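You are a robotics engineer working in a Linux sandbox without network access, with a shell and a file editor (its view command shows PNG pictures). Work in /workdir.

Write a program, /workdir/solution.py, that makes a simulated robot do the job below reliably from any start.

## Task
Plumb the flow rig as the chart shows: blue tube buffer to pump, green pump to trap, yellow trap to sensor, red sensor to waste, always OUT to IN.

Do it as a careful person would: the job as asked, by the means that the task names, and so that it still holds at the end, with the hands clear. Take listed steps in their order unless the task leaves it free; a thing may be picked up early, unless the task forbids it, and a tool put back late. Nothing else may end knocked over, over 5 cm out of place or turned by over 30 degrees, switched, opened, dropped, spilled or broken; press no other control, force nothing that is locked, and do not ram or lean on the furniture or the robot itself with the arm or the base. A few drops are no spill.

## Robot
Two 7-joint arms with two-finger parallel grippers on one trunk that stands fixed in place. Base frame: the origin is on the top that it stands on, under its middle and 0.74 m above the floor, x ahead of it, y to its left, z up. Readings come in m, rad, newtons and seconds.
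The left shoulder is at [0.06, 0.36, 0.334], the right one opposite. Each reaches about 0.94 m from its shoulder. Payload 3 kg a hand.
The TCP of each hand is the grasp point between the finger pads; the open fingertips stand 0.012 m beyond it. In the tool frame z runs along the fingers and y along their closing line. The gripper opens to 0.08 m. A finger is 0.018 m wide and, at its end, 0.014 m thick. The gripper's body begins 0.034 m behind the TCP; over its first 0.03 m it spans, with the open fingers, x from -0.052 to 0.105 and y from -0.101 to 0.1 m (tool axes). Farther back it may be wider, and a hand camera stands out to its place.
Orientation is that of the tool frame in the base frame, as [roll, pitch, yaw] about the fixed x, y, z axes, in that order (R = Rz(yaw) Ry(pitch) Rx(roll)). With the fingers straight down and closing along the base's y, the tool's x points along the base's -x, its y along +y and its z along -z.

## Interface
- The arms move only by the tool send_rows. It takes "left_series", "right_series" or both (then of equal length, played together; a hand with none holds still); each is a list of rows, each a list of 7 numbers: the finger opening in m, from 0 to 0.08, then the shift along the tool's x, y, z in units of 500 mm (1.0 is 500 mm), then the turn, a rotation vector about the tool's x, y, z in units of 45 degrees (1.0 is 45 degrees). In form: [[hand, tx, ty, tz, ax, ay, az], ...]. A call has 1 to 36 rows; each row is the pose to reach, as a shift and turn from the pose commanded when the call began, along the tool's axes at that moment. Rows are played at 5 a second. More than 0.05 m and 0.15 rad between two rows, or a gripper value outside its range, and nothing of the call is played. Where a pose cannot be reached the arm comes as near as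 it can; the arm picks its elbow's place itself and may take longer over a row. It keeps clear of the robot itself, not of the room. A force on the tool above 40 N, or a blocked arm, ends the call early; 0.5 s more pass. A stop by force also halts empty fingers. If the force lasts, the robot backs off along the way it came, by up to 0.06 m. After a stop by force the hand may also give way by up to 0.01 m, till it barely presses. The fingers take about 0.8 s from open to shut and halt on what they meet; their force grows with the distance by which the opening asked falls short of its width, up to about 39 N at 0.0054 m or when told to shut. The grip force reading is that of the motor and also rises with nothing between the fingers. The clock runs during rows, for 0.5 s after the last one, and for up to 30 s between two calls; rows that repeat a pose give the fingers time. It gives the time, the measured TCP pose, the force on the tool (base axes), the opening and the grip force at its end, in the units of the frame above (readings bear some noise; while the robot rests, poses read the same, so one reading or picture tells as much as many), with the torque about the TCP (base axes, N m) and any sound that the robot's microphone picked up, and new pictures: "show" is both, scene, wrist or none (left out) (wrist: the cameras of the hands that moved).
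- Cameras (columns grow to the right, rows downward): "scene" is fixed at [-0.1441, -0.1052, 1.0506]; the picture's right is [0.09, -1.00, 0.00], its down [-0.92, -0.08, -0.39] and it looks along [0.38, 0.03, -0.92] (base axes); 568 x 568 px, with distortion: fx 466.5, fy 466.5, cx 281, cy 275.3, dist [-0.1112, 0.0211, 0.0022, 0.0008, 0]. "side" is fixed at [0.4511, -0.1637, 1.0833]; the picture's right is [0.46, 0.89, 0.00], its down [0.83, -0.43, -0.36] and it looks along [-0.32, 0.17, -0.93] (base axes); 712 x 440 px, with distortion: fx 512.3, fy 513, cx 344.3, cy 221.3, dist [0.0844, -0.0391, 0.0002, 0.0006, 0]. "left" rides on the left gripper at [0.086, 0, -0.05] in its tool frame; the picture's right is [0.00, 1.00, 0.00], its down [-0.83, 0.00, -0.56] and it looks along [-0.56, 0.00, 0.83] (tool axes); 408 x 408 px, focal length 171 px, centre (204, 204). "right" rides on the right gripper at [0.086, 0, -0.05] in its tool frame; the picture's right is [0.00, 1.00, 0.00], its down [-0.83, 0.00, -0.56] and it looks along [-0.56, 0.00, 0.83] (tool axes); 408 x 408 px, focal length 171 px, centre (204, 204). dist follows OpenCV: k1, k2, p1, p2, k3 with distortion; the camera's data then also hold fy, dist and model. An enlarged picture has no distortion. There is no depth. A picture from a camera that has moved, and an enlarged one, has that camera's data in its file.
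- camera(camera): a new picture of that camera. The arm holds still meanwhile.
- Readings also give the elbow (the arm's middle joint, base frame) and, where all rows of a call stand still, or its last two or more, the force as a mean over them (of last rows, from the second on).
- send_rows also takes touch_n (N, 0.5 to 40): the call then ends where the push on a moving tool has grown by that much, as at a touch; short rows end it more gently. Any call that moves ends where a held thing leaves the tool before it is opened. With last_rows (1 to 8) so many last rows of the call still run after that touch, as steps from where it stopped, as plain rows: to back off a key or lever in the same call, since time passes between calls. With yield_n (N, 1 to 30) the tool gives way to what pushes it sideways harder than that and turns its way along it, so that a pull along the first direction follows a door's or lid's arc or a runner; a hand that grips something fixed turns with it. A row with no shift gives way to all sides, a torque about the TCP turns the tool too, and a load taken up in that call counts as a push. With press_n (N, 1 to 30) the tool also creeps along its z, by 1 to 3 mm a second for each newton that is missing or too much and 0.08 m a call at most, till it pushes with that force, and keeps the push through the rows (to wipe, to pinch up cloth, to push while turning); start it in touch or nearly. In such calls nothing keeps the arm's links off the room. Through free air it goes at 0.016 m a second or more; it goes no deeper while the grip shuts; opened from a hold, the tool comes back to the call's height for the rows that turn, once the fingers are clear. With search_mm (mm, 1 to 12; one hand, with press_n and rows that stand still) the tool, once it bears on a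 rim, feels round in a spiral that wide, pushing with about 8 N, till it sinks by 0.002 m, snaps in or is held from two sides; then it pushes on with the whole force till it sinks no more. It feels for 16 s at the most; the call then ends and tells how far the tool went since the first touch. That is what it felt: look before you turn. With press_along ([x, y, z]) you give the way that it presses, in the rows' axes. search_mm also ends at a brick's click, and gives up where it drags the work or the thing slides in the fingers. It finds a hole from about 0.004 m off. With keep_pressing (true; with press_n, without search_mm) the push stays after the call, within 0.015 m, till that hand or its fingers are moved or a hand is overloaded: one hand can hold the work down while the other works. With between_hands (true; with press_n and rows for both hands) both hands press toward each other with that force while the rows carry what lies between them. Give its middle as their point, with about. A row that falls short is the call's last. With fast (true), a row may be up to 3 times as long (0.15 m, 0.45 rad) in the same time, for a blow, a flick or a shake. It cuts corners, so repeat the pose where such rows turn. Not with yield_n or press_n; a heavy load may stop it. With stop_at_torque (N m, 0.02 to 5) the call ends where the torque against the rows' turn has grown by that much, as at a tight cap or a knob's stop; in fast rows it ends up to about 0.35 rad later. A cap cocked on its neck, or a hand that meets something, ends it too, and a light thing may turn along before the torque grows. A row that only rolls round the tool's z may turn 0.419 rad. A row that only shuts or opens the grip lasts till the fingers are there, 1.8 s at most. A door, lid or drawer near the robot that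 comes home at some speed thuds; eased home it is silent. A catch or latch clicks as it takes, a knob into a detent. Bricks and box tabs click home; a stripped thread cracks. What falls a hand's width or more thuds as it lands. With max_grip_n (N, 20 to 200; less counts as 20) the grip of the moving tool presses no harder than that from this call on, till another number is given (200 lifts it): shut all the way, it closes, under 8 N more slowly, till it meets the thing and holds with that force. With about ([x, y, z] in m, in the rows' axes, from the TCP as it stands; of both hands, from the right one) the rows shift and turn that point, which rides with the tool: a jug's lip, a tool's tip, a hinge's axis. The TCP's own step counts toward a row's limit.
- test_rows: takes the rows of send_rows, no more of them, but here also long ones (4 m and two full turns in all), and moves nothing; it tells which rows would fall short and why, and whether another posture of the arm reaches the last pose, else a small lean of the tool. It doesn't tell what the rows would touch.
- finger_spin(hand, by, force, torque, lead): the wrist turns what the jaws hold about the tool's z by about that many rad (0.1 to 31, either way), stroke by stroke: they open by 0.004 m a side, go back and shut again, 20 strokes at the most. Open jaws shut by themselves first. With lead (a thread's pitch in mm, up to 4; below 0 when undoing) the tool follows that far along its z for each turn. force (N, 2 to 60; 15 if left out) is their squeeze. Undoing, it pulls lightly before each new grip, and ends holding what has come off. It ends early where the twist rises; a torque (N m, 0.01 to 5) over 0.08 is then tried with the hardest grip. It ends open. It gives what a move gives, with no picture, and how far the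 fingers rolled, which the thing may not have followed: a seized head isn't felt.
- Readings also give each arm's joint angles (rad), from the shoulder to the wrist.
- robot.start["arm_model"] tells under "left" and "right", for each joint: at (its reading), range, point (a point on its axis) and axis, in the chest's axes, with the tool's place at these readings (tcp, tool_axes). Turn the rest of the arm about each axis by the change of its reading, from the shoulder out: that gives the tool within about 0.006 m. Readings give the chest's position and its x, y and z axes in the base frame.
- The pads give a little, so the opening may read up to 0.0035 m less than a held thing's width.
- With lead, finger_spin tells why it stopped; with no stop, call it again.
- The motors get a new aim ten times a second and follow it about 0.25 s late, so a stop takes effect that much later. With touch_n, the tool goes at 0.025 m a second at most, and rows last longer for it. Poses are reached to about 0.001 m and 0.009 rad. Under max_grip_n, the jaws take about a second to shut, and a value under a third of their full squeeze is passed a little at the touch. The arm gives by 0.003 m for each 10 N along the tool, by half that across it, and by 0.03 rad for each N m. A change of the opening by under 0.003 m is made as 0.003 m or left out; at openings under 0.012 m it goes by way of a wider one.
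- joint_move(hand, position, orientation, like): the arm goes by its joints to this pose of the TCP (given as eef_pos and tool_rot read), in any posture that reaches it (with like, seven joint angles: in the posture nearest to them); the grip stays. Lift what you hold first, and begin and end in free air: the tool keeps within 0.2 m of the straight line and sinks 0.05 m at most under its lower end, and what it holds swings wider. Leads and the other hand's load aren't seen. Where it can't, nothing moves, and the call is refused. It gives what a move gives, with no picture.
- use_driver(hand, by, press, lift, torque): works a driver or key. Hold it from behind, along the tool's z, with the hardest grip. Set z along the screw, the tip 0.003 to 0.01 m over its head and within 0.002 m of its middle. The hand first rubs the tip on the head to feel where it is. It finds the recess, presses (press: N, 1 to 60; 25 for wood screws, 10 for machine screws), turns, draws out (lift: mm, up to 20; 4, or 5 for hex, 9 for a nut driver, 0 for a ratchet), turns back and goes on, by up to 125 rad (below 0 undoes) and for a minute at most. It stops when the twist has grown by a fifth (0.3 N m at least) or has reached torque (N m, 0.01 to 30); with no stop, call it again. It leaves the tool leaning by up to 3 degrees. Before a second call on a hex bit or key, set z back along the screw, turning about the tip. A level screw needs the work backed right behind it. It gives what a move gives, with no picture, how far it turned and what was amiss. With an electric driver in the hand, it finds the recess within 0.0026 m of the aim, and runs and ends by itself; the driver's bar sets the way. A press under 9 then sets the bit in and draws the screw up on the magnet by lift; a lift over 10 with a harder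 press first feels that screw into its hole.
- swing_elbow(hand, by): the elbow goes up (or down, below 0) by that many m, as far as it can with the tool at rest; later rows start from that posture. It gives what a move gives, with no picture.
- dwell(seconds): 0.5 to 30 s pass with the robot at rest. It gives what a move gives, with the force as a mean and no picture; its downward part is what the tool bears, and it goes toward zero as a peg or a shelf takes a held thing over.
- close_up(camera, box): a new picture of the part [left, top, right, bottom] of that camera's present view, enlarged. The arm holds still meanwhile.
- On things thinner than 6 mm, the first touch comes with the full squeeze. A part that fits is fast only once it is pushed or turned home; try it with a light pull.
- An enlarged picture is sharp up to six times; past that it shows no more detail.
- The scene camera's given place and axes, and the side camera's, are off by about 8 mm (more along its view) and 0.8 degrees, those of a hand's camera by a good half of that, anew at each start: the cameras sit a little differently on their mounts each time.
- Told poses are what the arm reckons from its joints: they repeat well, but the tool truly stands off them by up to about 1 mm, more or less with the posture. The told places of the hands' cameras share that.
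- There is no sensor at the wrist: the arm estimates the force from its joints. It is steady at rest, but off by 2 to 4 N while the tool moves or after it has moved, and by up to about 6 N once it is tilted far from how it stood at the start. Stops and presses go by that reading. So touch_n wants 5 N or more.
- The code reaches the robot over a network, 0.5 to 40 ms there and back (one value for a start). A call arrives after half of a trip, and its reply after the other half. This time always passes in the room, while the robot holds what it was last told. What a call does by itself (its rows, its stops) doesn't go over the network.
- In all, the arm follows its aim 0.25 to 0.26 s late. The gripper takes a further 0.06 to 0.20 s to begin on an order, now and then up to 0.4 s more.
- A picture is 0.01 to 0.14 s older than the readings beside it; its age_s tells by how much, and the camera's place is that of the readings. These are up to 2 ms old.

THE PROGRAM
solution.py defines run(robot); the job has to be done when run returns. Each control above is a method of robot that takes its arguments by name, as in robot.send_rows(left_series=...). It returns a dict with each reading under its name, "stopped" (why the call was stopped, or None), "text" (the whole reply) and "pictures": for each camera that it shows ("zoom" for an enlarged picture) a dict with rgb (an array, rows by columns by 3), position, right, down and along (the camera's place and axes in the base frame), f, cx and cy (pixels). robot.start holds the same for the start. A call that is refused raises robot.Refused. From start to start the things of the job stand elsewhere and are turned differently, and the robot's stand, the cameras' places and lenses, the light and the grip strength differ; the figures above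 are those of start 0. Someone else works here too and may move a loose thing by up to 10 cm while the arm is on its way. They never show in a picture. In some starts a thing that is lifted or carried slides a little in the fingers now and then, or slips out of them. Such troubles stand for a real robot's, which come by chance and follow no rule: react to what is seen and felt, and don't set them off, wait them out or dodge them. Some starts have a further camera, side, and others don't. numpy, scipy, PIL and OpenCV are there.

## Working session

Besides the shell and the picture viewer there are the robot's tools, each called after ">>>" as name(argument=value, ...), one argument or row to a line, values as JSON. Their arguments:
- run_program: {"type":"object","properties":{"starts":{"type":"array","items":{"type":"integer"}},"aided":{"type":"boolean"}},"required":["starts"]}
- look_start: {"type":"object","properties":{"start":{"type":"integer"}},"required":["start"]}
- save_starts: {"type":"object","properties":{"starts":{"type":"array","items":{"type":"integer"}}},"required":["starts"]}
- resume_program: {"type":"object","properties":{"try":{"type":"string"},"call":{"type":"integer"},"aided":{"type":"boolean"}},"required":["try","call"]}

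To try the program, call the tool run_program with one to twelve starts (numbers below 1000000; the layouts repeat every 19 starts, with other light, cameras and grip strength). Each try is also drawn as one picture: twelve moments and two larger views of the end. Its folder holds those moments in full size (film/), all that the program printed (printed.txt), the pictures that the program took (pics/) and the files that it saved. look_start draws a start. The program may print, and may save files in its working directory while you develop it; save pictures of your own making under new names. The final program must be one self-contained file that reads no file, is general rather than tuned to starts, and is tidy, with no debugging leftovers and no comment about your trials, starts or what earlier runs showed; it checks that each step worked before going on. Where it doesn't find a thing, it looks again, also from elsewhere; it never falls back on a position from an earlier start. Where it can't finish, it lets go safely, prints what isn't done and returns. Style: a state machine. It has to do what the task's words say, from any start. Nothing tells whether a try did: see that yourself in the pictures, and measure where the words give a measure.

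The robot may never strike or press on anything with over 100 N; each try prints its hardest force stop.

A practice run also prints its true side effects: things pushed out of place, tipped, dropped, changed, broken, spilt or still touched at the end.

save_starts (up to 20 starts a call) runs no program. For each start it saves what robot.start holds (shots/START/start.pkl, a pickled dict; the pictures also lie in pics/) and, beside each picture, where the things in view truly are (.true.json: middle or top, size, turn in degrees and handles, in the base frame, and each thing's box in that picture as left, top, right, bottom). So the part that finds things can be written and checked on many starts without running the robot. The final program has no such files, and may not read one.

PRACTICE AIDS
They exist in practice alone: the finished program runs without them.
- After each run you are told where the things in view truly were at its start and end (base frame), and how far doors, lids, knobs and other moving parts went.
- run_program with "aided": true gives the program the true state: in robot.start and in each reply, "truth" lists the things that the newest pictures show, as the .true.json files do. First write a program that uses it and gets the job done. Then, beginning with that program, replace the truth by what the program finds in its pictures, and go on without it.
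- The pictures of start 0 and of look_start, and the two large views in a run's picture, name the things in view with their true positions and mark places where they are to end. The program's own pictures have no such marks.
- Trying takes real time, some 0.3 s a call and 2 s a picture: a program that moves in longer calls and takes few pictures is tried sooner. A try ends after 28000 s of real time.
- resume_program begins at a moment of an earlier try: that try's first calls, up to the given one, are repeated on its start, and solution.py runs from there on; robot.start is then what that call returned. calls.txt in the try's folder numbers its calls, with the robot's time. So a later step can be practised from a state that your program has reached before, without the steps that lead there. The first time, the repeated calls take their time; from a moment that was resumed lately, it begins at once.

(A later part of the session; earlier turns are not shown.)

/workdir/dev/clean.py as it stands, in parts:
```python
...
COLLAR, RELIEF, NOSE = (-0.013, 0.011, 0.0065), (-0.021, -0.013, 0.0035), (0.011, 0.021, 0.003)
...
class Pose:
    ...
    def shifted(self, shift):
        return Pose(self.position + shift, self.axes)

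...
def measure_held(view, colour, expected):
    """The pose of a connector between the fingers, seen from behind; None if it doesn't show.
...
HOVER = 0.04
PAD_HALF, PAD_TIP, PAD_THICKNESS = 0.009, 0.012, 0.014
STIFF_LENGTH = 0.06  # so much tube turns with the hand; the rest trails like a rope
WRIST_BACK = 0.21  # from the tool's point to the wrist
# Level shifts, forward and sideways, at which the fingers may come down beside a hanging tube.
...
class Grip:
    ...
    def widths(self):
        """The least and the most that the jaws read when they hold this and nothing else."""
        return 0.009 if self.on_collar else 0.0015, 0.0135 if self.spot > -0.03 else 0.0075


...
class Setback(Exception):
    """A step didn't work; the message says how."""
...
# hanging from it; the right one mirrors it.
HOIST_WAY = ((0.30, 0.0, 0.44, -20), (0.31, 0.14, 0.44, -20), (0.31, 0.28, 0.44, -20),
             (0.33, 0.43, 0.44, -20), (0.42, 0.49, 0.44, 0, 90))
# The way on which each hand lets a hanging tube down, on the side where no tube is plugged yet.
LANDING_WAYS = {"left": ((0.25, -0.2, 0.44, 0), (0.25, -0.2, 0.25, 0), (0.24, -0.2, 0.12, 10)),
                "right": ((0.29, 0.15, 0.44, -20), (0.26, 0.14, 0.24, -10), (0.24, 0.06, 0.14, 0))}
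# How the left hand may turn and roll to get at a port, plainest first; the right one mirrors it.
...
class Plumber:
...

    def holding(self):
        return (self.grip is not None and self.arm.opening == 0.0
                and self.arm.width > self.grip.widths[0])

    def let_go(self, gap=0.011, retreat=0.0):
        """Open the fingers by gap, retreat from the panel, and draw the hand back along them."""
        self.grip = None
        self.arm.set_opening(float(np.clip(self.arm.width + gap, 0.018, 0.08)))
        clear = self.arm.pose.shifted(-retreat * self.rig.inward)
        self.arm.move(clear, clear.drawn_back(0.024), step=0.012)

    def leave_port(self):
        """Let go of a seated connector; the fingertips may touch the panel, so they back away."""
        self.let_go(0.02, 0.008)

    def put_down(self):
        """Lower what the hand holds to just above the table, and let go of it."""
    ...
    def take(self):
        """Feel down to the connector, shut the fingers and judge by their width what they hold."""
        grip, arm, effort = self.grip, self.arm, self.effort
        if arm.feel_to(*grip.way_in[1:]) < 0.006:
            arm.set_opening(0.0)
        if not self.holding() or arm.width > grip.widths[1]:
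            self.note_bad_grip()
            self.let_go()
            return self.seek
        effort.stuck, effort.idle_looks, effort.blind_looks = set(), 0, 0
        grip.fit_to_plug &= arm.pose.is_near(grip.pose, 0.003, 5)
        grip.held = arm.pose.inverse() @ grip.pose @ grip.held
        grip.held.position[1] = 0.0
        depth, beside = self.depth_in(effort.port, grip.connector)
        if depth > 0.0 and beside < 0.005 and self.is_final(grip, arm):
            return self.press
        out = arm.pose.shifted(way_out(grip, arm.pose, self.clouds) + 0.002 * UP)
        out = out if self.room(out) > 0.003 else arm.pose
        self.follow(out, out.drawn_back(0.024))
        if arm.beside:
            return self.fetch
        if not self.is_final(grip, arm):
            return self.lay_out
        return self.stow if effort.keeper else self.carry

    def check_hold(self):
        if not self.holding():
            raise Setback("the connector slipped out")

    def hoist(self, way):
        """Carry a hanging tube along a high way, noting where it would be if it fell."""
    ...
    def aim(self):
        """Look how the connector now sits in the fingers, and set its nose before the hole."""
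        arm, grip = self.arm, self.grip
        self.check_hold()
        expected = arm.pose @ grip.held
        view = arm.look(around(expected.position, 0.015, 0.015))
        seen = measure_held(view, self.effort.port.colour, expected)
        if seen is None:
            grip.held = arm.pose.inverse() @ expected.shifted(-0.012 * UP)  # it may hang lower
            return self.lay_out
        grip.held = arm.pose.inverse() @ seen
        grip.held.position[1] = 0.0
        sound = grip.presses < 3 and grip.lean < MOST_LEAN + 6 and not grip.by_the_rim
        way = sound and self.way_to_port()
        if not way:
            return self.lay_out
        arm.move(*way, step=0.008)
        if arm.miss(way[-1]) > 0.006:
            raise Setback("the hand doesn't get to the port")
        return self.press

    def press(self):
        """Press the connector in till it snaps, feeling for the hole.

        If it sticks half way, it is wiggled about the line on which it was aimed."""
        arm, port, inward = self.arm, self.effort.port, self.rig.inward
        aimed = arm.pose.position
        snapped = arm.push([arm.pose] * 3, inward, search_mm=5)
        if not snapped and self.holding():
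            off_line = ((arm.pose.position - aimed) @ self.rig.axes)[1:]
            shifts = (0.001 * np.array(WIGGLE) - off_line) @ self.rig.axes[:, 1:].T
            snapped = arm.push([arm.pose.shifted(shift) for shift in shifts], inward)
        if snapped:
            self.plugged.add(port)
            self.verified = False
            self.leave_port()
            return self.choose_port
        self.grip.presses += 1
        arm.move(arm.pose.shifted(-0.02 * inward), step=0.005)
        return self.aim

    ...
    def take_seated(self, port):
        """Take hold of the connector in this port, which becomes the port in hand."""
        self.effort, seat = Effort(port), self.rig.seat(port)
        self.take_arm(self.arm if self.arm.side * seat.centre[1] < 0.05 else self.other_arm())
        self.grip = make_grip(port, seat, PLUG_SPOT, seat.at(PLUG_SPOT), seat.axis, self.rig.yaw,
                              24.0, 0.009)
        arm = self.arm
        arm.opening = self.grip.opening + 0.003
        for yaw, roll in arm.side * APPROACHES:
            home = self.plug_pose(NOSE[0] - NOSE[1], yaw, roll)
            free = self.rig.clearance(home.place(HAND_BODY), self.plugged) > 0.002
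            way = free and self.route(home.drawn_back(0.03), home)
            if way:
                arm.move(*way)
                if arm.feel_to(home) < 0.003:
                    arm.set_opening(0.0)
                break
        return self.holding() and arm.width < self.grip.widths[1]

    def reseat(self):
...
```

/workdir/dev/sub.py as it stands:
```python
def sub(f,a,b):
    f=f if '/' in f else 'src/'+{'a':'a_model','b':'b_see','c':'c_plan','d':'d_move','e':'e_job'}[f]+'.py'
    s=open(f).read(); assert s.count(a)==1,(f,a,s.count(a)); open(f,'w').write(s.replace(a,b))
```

View /workdir/runs/058_start2123/film.png

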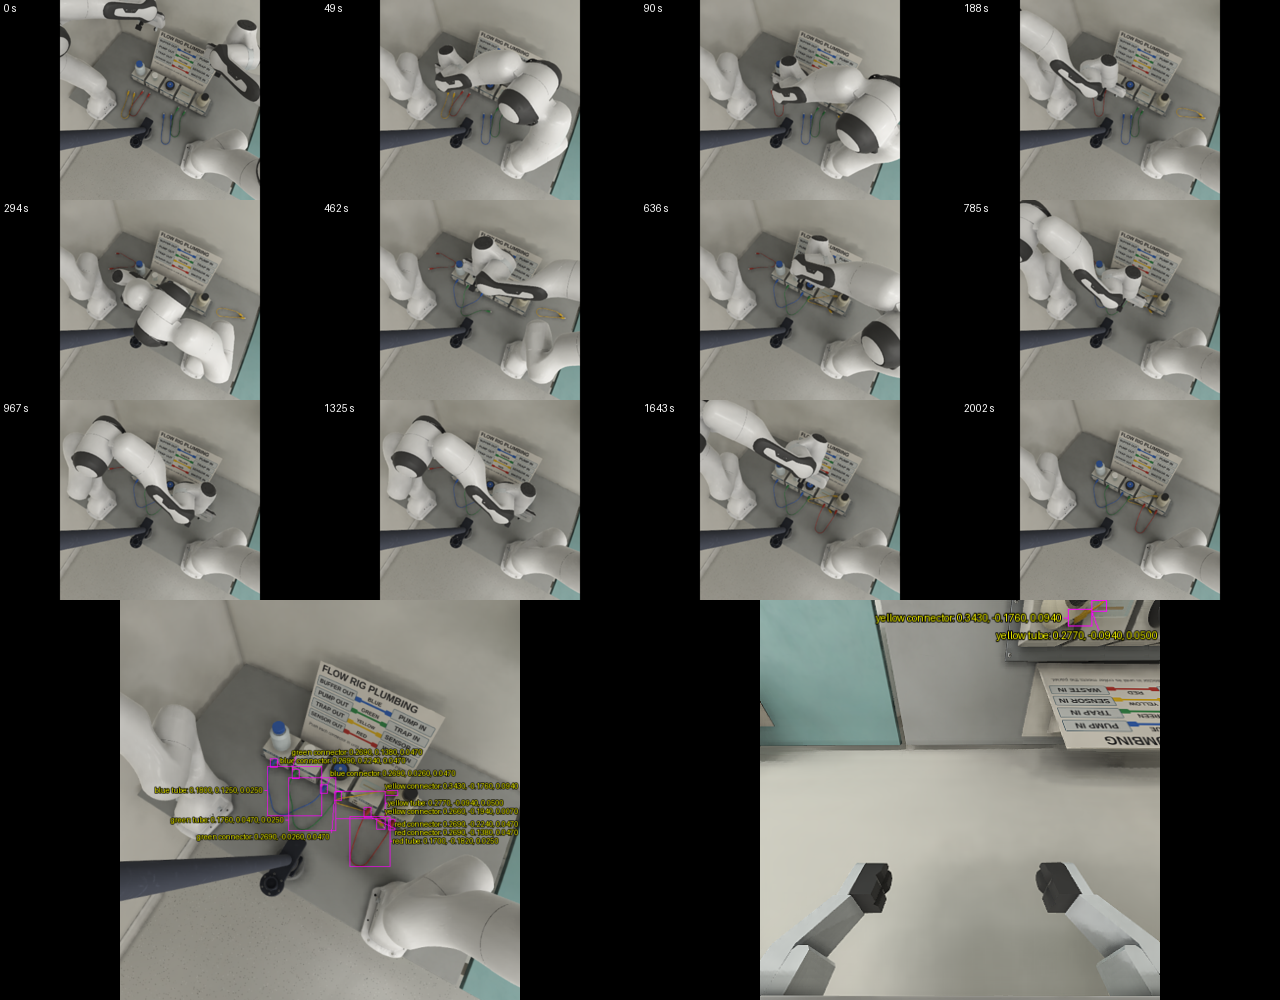

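```bash
cd /workdir; cat > /tmp/e.py <<'EOF'
exec(open('dev/sub.py').read())
sub('e', '''    def holding(self):
        return (self.grip is not None and self.arm.opening == 0.0
                and self.arm.width > self.grip.widths[0])
''', '''    def holding(self):
        return self.grip is not None and self.arm.opening == 0.0 and self.arm.width > EMPTY_WIDTH

    def holding_as_meant(self):
        least, most = self.grip.widths
        return self.holding() and least < self.arm.width < most

    def check_hold(self):
        """A collar that has slid out of the fingers may have left its tube in them."""
        grip = self.grip
        if not self.holding():
            raise Setback("the connector slipped out")
        if self.arm.width < grip.widths[0]:
            grip.held = grip.held.shifted((grip.spot - RELIEF[0]) * grip.held.axes[:, 0])
            grip.spot, grip.fit_to_plug = RELIEF[0], False
''')
sub('e', '''    def check_hold(self):
        if not self.holding():
            raise Setback("the connector slipped out")

''', '')
sub('e', '''        if not self.holding() or arm.width > grip.widths[1]:
''', '''        if not self.holding_as_meant():
''')
sub('e', '''        return self.holding() and arm.width < self.grip.widths[1]
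''', '''        return self.holding_as_meant()
''')
sub('e', '''        if not snapped and self.holding():
''', '''        if not snapped and self.holding_as_meant():
''')
sub('e', '''        seen = measure_held(view, self.effort.port.colour, expected)
''', '''        seen = measure_held(view, self.effort.port.colour, expected) if grip.on_collar else None
''')
sub('c', '''        return 0.009 if self.on_collar else 0.0015, 0.0135 if self.spot > -0.03 else 0.0075
''', '''        return 0.009 if self.on_collar else EMPTY_WIDTH, 0.0135 if self.spot > -0.03 else 0.0075
''')
sub('c', '''PAD_HALF, PAD_TIP, PAD_THICKNESS = 0.009, 0.012, 0.014
''', '''PAD_HALF, PAD_TIP, PAD_THICKNESS = 0.009, 0.012, 0.014
EMPTY_WIDTH = 0.0015  # the most that the shut jaws read with nothing between them
''')
sub('e', '''HOIST_WAY = ((0.30, 0.0, 0.44, -20), (0.31, 0.14, 0.44, -20), (0.31, 0.28, 0.44, -20),
''', '''HOIST_WAY = ((0.25, 0.0, 0.44, -20), (0.25, 0.17, 0.44, -20), (0.29, 0.3, 0.44, -20),
''')
sub('e', '''"right": ((0.29, 0.15, 0.44, -20), (0.26, 0.14, 0.24, -10), (0.24, 0.06, 0.14, 0))}''', '''"right": ((0.25, 0.17, 0.44, -20), (0.25, 0.14, 0.24, -10), (0.24, 0.06, 0.14, 0))}''')
EOF
python3 /tmp/e.py; sh dev/build.sh; awk 'length>100' dev/clean.py; grep -n "0.27, y, 0.36" -B4 -A10 src/e_job.py; cat src/b_see.py | sed -n 1,280p
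```

```text
2010 solution.py
581-
582-    def lift_clear(self):
583-        """Draw the whole tube up from among the others."""
584-        y = min(self.arm.side * self.arm.pose.position[1], 0.1)
585:        self.travel(self.arm.mirrored(0.27, y, 0.36, -5.0))
586-
587-    def let_down(self, way=()):
588-        """Bring a hanging tube along the way to before the rig, and let it down, still held."""
589-        above, *down = LANDING_WAYS[self.arm.name]
590-        self.hoist([*(place for place in way if place[1] > above[1]), above])
591-        self.arm.move(*(self.arm.mirrored(*place) for place in down), step=0.02)
592-        self.check_hold()
593-        self.connectors, self.grip.connector.centre = [], self.arm.pose.position * [1, 1, 0]
594-
595-    def stow(self):
# ---------------------------------------------------------------------------------------------
# Seeing
# ---------------------------------------------------------------------------------------------

class View:
    """A picture of a hand's camera, with that camera's place corrected for its mount."""

    def __init__(self, picture, tool, mount, white):
        raw, white = np.asarray(picture["rgb"], np.float32) / 255.0, np.float32(white)
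        self.rgb = np.minimum(raw / white, 1.0 / white.max())  # clipped channels stay equal
        self.grey = self.rgb.mean(axis=2)
        self.hsv = cv2.cvtColor(cv2.GaussianBlur(self.rgb, (0, 0), 0.7) + 0.01, cv2.COLOR_RGB2HSV)
        self.glare = (raw > 0.98).sum(axis=2, dtype=np.float32)  # it pales paints and shifts hues
        self.paints = {colour: self.paint(*spec) for colour, spec in PAINTS.items()}
        self.hidden = np.zeros_like(self.grey)
        self.focal = picture["f"]
        self.middle = np.array([picture["cx"], picture["cy"]]) - 0.5
        self.tool = tool
        self.told_origin = np.array(picture["position"])
        self.told_axes = np.array([picture["right"], picture["down"], picture["along"]])
        self.remount(mount)

    def remount(self, mount):
        """mount: the camera's shift and turn (rad) from its told place, in the tool's axes."""
        self.origin = self.told_origin + self.tool @ mount[:3]
        self.axes = self.told_axes @ Rotation.from_rotvec(self.tool @ mount[3:]).as_matrix().T

    def paint(self, hue, tolerance, none, full):
        leeway = tolerance + 10.0 * self.glare - np.abs(wrap(self.hsv[..., 0] - hue))
        strength = (self.hsv[..., 1] * (1.0 + 0.25 * self.glare) - none) / (full - none)
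        return np.clip(leeway / 5.0 + 0.5, 0, 1) * np.clip(strength, 0, 1)

    def hide(self, corners):
        """Disregard what lies behind or within the convex body with these corners."""
        pixels = np.clip(self.project(corners), -1e4, 1e4).astype(np.int32)
        cv2.fillConvexPoly(self.hidden, cv2.convexHull(pixels), 1.0)
        for paint in self.paints.values():
            paint[self.hidden > 0] = 0.0

    def covered(self, colour):
        """Where something else may hide a thing of this colour."""
        others = [paint for name, paint in self.paints.items() if name != colour]
        return np.max(others + [self.hidden], axis=0)

    def project(self, points):
        local = (points - self.origin) @ self.axes.T
        return self.middle + self.focal * local[..., :2] / np.maximum(local[..., 2:], 1e-3)

    def rays(self, pixels):
        flat = (pixels - self.middle) / self.focal
        return np.concatenate([flat, np.ones_like(flat[..., :1])], axis=-1) @ self.axes

    def pixel_size(self, points):
        return (points - self.origin) @ self.axes[2] / self.focal

    def shows(self, point, margin=0):
        pixel = self.project(point)
        return bool(np.all(pixel > margin) and np.all(pixel < len(self.grey) - 1 - margin))

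    def sample(self, image, points, outside=0.0):
        """The image's values where a two-dimensional array of points appears."""
        where = np.clip(self.project(points), -1e4, 1e4).astype(np.float32)
        return cv2.remap(image, where, None, cv2.INTER_LINEAR, borderValue=outside)


def white_of(picture):
    """The colour cast of a camera, from a picture that shows mostly grey and white things."""
    rgb = cv2.blur(np.asarray(picture["rgb"], np.float32), (5, 5)).reshape(-1, 3)
    rgb = rgb[(rgb.min(axis=1) > 30) & (rgb.max(axis=1) < 245)]
    return np.median(rgb / rgb.mean(axis=1, keepdims=True), axis=0) if len(rgb) else np.ones(3)


def find_rig(view):
    """The rig's rough place, by the light and dark pattern of its front; None if it isn't seen."""
    grey = cv2.GaussianBlur(view.grey, (0, 0), 1.0)
    middles = np.array([Rig.module_y(module) for module in MODULES])
    across = (middles[:, None] + MODULE_WIDTH * np.array([-0.42, 0.0, 0.42])).ravel()
    ends = (middles[0] + MODULE_WIDTH / 2 + 0.012) * np.array([1, -1])
    groups = [(1.0, grid([0.0], across, [0.058])), (1.0, grid([0.007], across, [MODULE_HEIGHT])),
              (1.0, grid([0.0], middles, [0.02, 0.035])), (0.4, grid([0.0], across, [BAND_HEIGHT])),
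              (0.3, grid([0.0], middles[1:] + MODULE_PITCH / 2, [0.04, 0.06, 0.08])),
              (0.5, grid([0.0], [Rig.port_y(port) for port in PORTS], [PORT_HEIGHT])),
              (0.6, grid([0.0], ends, [0.04, 0.06, 0.08])), (0.6, grid([-0.01], middles, [0.0]))]
    points = np.concatenate([group.reshape(-1, 3) for _, group in groups])
    light = np.concatenate([np.full(group.size // 3, value) for value, group in groups])
    light = unit(light - light.mean())
    places = grid(np.arange(0.18, 0.42, 0.003), np.arange(-0.18, 0.18, 0.004), [0.0])
    places = places.reshape(-1, 1, 3)
    best, found = 0.6, None
    for yaw in np.arange(-20.0, 20.1, 1.0):
        seen = view.sample(grey, places + points @ attitude(yaw).T, float(grey.mean()))
        seen -= seen.mean(axis=1, keepdims=True)
        score = seen @ light / (np.linalg.norm(seen, axis=1) + 0.02)
        if score.max() > best:
            best, found = score.max(), Rig(*places[score.argmax(), 0], yaw)
    return found


def match_ports(view, rig, slack):
    """The pixels of the empty ports that the view shows within slack of their expected places."""
    step, half = 0.0004, 27
    radius = step * np.linalg.norm(grid(*[np.arange(-half, half + 1)] * 2), axis=-1)
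    model = np.select([radius < PORT_HOLE, radius < PORT_RING], [0.2, 0.6], 1.0)
    model = cv2.GaussianBlur(model.astype(np.float32), (0, 0), 1.2)
    reach = int(slack / step)
    span = step * np.arange(-half - reach, half + reach + 1)
    patch = grid([0.0], span, span)[0] @ rig.axes.T
    scores = {port: cv2.matchTemplate(view.sample(view.grey, rig.mouth(port) + patch), model,
                                      cv2.TM_CCOEFF_NORMED)
              for port in PORTS if view.shows(rig.mouth(port))}
    matches = {}
    for port, score in scores.items():
        i, j = np.unravel_index(score.argmax(), score.shape)
        if score[i, j] < 0.85 or min(i, j) < 1 or max(i, j) >= 2 * reach:
            continue
        fine = [0.5 * (a - c) / min(a - 2 * b + c, -1e-9)
                for a, b, c in (score[i - 1:i + 2, j], score[i, j - 1:j + 2])]
        shift = step * (np.array([i, j]) + fine - reach)
        matches[port] = view.project(rig.mouth(port) + rig.axes[:, 1:] @ shift)
    return matches


def calibrate(views, rig):
    """The camera's mount and the rig's place that best explain the ports in all the views.

    Returns None if too few ports are seen or if they don't agree."""
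    state = np.r_[np.zeros(6), rig.pose]
    spread = np.array([0.005] * 3 + [0.008] * 3 + [0.05, 0.05, 0.0001, 10.0])
    expected = state.copy()

    def errors(guess):
        placed, parts = Rig(*guess[6:]), [0.2 * (guess - expected) / spread]
        for view, found in zip(views, matches):
            view.remount(guess[:6])
            for port, pixel in found.items():
                mouth = placed.mouth(port)
                parts.append((view.project(mouth) - pixel) * view.pixel_size(mouth) * 1000)
        return np.concatenate(parts)

    for slack in (0.024, 0.008, 0.003):
        matches = [match_ports(view, Rig(*state[6:]), slack) for view in views]
        if sum(len(found) >= 2 for found in matches) < 3:
            return None
        state = least_squares(errors, state, loss="soft_l1", f_scale=0.3, x_scale=spread).x
        miss = np.abs(errors(state)[len(state):])
    return (state[:6], Rig(*state[6:])) if np.median(miss) < 0.5 else None


def outline_distance(view, connector, pixels):
    """How far the pixels lie outside the outline of the connector's coloured parts."""
    distances = []
    for part in (COLLAR, RELIEF, (RELIEF[0] - 0.008, RELIEF[0], TUBE_RADIUS)):
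        rims = view.project(connector.rims(*part))
        hull = rims[cv2.convexHull(rims.astype(np.float32), returnPoints=False)[:, 0]]
        edges = np.roll(hull, -1, axis=0) - hull + 1e-9
        normals = unit(edges[:, ::-1] * [1, -1])
        distances.append((pixels @ normals.T - (hull * normals).sum(axis=1)).max(axis=1))
    return np.min(distances, axis=0)


def fit_connector(views, colour, guess, spread, rounds=2):
    """Move a guessed connector till its outline covers its colour in all the views.

    spread: how far it may be off along its axis, sideways, upward, in heading and in pitch."""
    frame = attitude(heading_of(guess.axis), pitch_of(guess.axis))
    spread, state = np.array([*spread, 0.0002]), np.zeros(6)  # the last one swells the outline
    views = [view for view in views if view.shows(guess.centre, 5)]

    def moved(change):
        change = change * spread
        return Connector(guess.centre + frame @ change[:3], frame @ attitude(*change[3:5])[:, 0])

    def cover(change, view, pixels):
        outside = outline_distance(view, moved(change), pixels) * view.pixel_size(guess.centre)
        return 0.5 - 0.5 * np.tanh((outside - (change[5] - 0.5) * spread[5]) / 0.0006)

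    def errors(change):
        return np.concatenate([change] + [0.3 * (cover(change, view, pixels) - seen) * weight
                                          for view, pixels, seen, weight in patches])

    if not views:
        return Connector(guess.centre, guess.axis, 0.0)
    for _ in range(rounds):
        patches, connector = [], moved(state)
        for view in views:
            size = view.pixel_size(guess.centre)
            pixels = view.project(connector.centre) + grid(
                *[np.arange(-0.026, 0.026, 0.0007) / size] * 2).reshape(-1, 2)
            keep = (outline_distance(view, connector, pixels) * size < 0.004) & np.all(
                (pixels > 0) & (pixels < len(view.grey) - 1), axis=1)
            where = pixels[None, keep].astype(np.float32)
            seen, other = (cv2.remap(image, where, None, cv2.INTER_LINEAR)[0]
                           for image in (view.paints[colour], view.covered(colour)))
            patches.append((view, pixels[keep], seen, 1.0 - other))
        state = least_squares(errors, state, max_nfev=12, ftol=1e-3, xtol=1e-3).x
    connector, overlaps = moved(state), []
    for view, pixels, seen, weight in patches:
        model = cover(state, view, pixels)
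        overlaps.append((np.minimum(model, seen) * weight).sum()
                        / max((np.maximum(model, seen) * weight).sum(), 1.0))
    connector.quality = float(np.mean(overlaps))
    return connector


def connector_stencil(heading, step):
    """Weights that favour a connector with that heading on a map of one colour."""
    span = step * np.arange(-int(0.028 / step), int(0.028 / step) + 1)
    along, side, _ = np.moveaxis(grid(span, span, [0.0])[:, :, 0] @ attitude(heading), -1, 0)
    side = np.abs(side)
    beside = (along > COLLAR[0] + 0.001) & (along < COLLAR[1] - 0.001)
    behind = (along > RELIEF[0] - 0.005) & (along < COLLAR[0] - 0.002)
    ahead = (along > COLLAR[1] + 0.002) & (along < COLLAR[1] + 0.007)
    parts = ((0.5, beside & (side < 0.003)), (0.4, beside & (side > 0.003) & (side < 0.0058)),
             (0.1, behind & (side < 0.002)), (-0.4, beside & (side > 0.0085) & (side < 0.011)),
             (-0.3, behind & (side > 0.0055) & (side < 0.009)), (-0.3, ahead & (side < 0.004)))
    return sum(weight * part / part.sum() for weight, part in parts).astype(np.float32)


def spot_connectors(views, colour, rig, near, heights, least, reach=0.125):
    """Rough places of the connectors of one colour, the likeliest first.

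    They are sought on a strip of the table about a place, before the rig or in a siding."""
    step = 0.0012
    xs = np.arange(-0.3, 0.0, step) + (rig.to_rig(near)[0] + 0.16) * in_siding(near)
    ys = rig.to_rig(near)[1] + np.arange(-reach, reach, step)
    headings = np.arange(0.0, 360.0, 15.0)
    stencils = [connector_stencil(heading, step) for heading in headings]
    others = [view.covered(colour) for view in views]
    best = np.zeros((len(xs), len(ys)), np.float32)
    best_height, best_heading = best.copy(), best.copy()
    for height in heights:
        points = rig.to_base(grid(xs, ys, [height])[:, :, 0])
        own = np.array([view.sample(view.paints[colour], points) for view in views])
        hidden = np.array([view.sample(other, points, 1.0) for view, other in zip(views, others)])
        solid = np.minimum((own + 0.8 * hidden).min(axis=0), own.max(axis=0) + 0.4 * hidden.min(0))
        if not solid.any():
            continue
        for heading, stencil in zip(headings, stencils):
            score = cv2.filter2D(solid, -1, stencil, borderType=cv2.BORDER_CONSTANT) - height
            better = score > best
            best[better] = score[better]
            best_height[better], best_heading[better] = height, heading
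    found = []
    while best.max() > least and len(found) < 5:
        i, j = np.unravel_index(best.argmax(), best.shape)
        found.append(Connector(rig.to_base([xs[i], ys[j], best_height[i, j]]),
                               attitude(rig.yaw + best_heading[i, j])[:, 0], float(best[i, j])))
        way = attitude(best_heading[i, j])[1::-1, 0] / step
        ends = [tuple(int(value) for value in [j, i] + along * way) for along in (-0.02, 0.006)]
        cv2.line(best, *ends, 0.0, int(0.018 / step))
    return found


def settled(connector):
    """The connector resting on the table, if it was measured to lie about that low."""
    axis = connector.axis if abs(pitch_of(connector.axis)) > 2.5 else connector.axis * [1, 1, 0]
    resting = Connector(connector.centre.copy(), unit(axis), connector.quality)
    resting.centre[2] -= resting.rims(*COLLAR)[:, 2].min()
    return resting if connector.centre[2] < resting.centre[2] + 0.0015 else connector


def measure_connectors(views, colour, rig, near):
    """The connectors of one colour near a place, measured in several views."""
    heights = (0.0065, 0.011, 0.017, 0.024, 0.032, 0.040, PORT_HEIGHT)
    found = []
    for rough in spot_connectors(views, colour, rig, near, heights, 0.45):
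        fits = [rough]
        for sign in (1, -1, -1):  # nose and tail are easily mistaken for each other
            guess = Connector(fits[-1].centre, sign * fits[-1].axis)
            fits.append(fit_connector(views, colour, guess, (0.005, 0.005, 0.005, 15, 15)))
        found.append(settled(max(fits[1:], key=lambda fit: fit.quality)))
    kept = []
    for fit in sorted(found, key=lambda fit: -fit.quality):
        sight = unit(fit.centre - views[0].origin)
        apart = [np.linalg.norm(np.cross(fit.centre - one.centre, sight)) for one in kept]
        if fit.quality > 0.65 and min(apart, default=1.0) > 0.011:
            kept.append(fit)
    return kept[:2]
```

```bash
cd /workdir && ls && wc -l src/*.py && cat dev/build.sh && grep -n "HOIST_WAY\|LANDING_WAYS" src/*.py
```

```text
__pycache__
dev
pics
runs
shots
solution.py
src
src_013
src_015
src_017
src_021
src_024
src_028
src_029
src_031
src_035
src_037
src_038
src_042
start0
v
  210 src/a_model.py
  386 src/b_see.py
  253 src/c_plan.py
  192 src/d_move.py
  882 src/e_job.py
 1923 total
cd /workdir
cat src/a_model.py src/b_see.py src/c_plan.py src/d_move.py src/e_job.py > dev/clean.py
if [ "$1" = final ]; then cp dev/clean.py solution.py; else cat dev/clean.py dev/wrap.py > solution.py; fi
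python3 -m py_compile solution.py && wc -l solution.py
src/e_job.py:17:HOIST_WAY = ((0.25, 0.0, 0.44, -20), (0.25, 0.17, 0.44, -20), (0.29, 0.3, 0.44, -20),
src/e_job.py:20:LANDING_WAYS = {"left": ((0.25, -0.2, 0.44, 0), (0.25, -0.2, 0.25, 0), (0.24, -0.2, 0.12, 10)),
src/e_job.py:269:            arm.move(*(arm.mirrored(*place) for place in LANDING_WAYS[arm.name]), step=0.02)
src/e_job.py:589:        above, *down = LANDING_WAYS[self.arm.name]
src/e_job.py:599:        self.hoist(HOIST_WAY)
src/e_job.py:607:        self.travel(self.arm.mirrored(*HOIST_WAY[-1]))
src/e_job.py:608:        self.let_down(HOIST_WAY[-2::-1])
```

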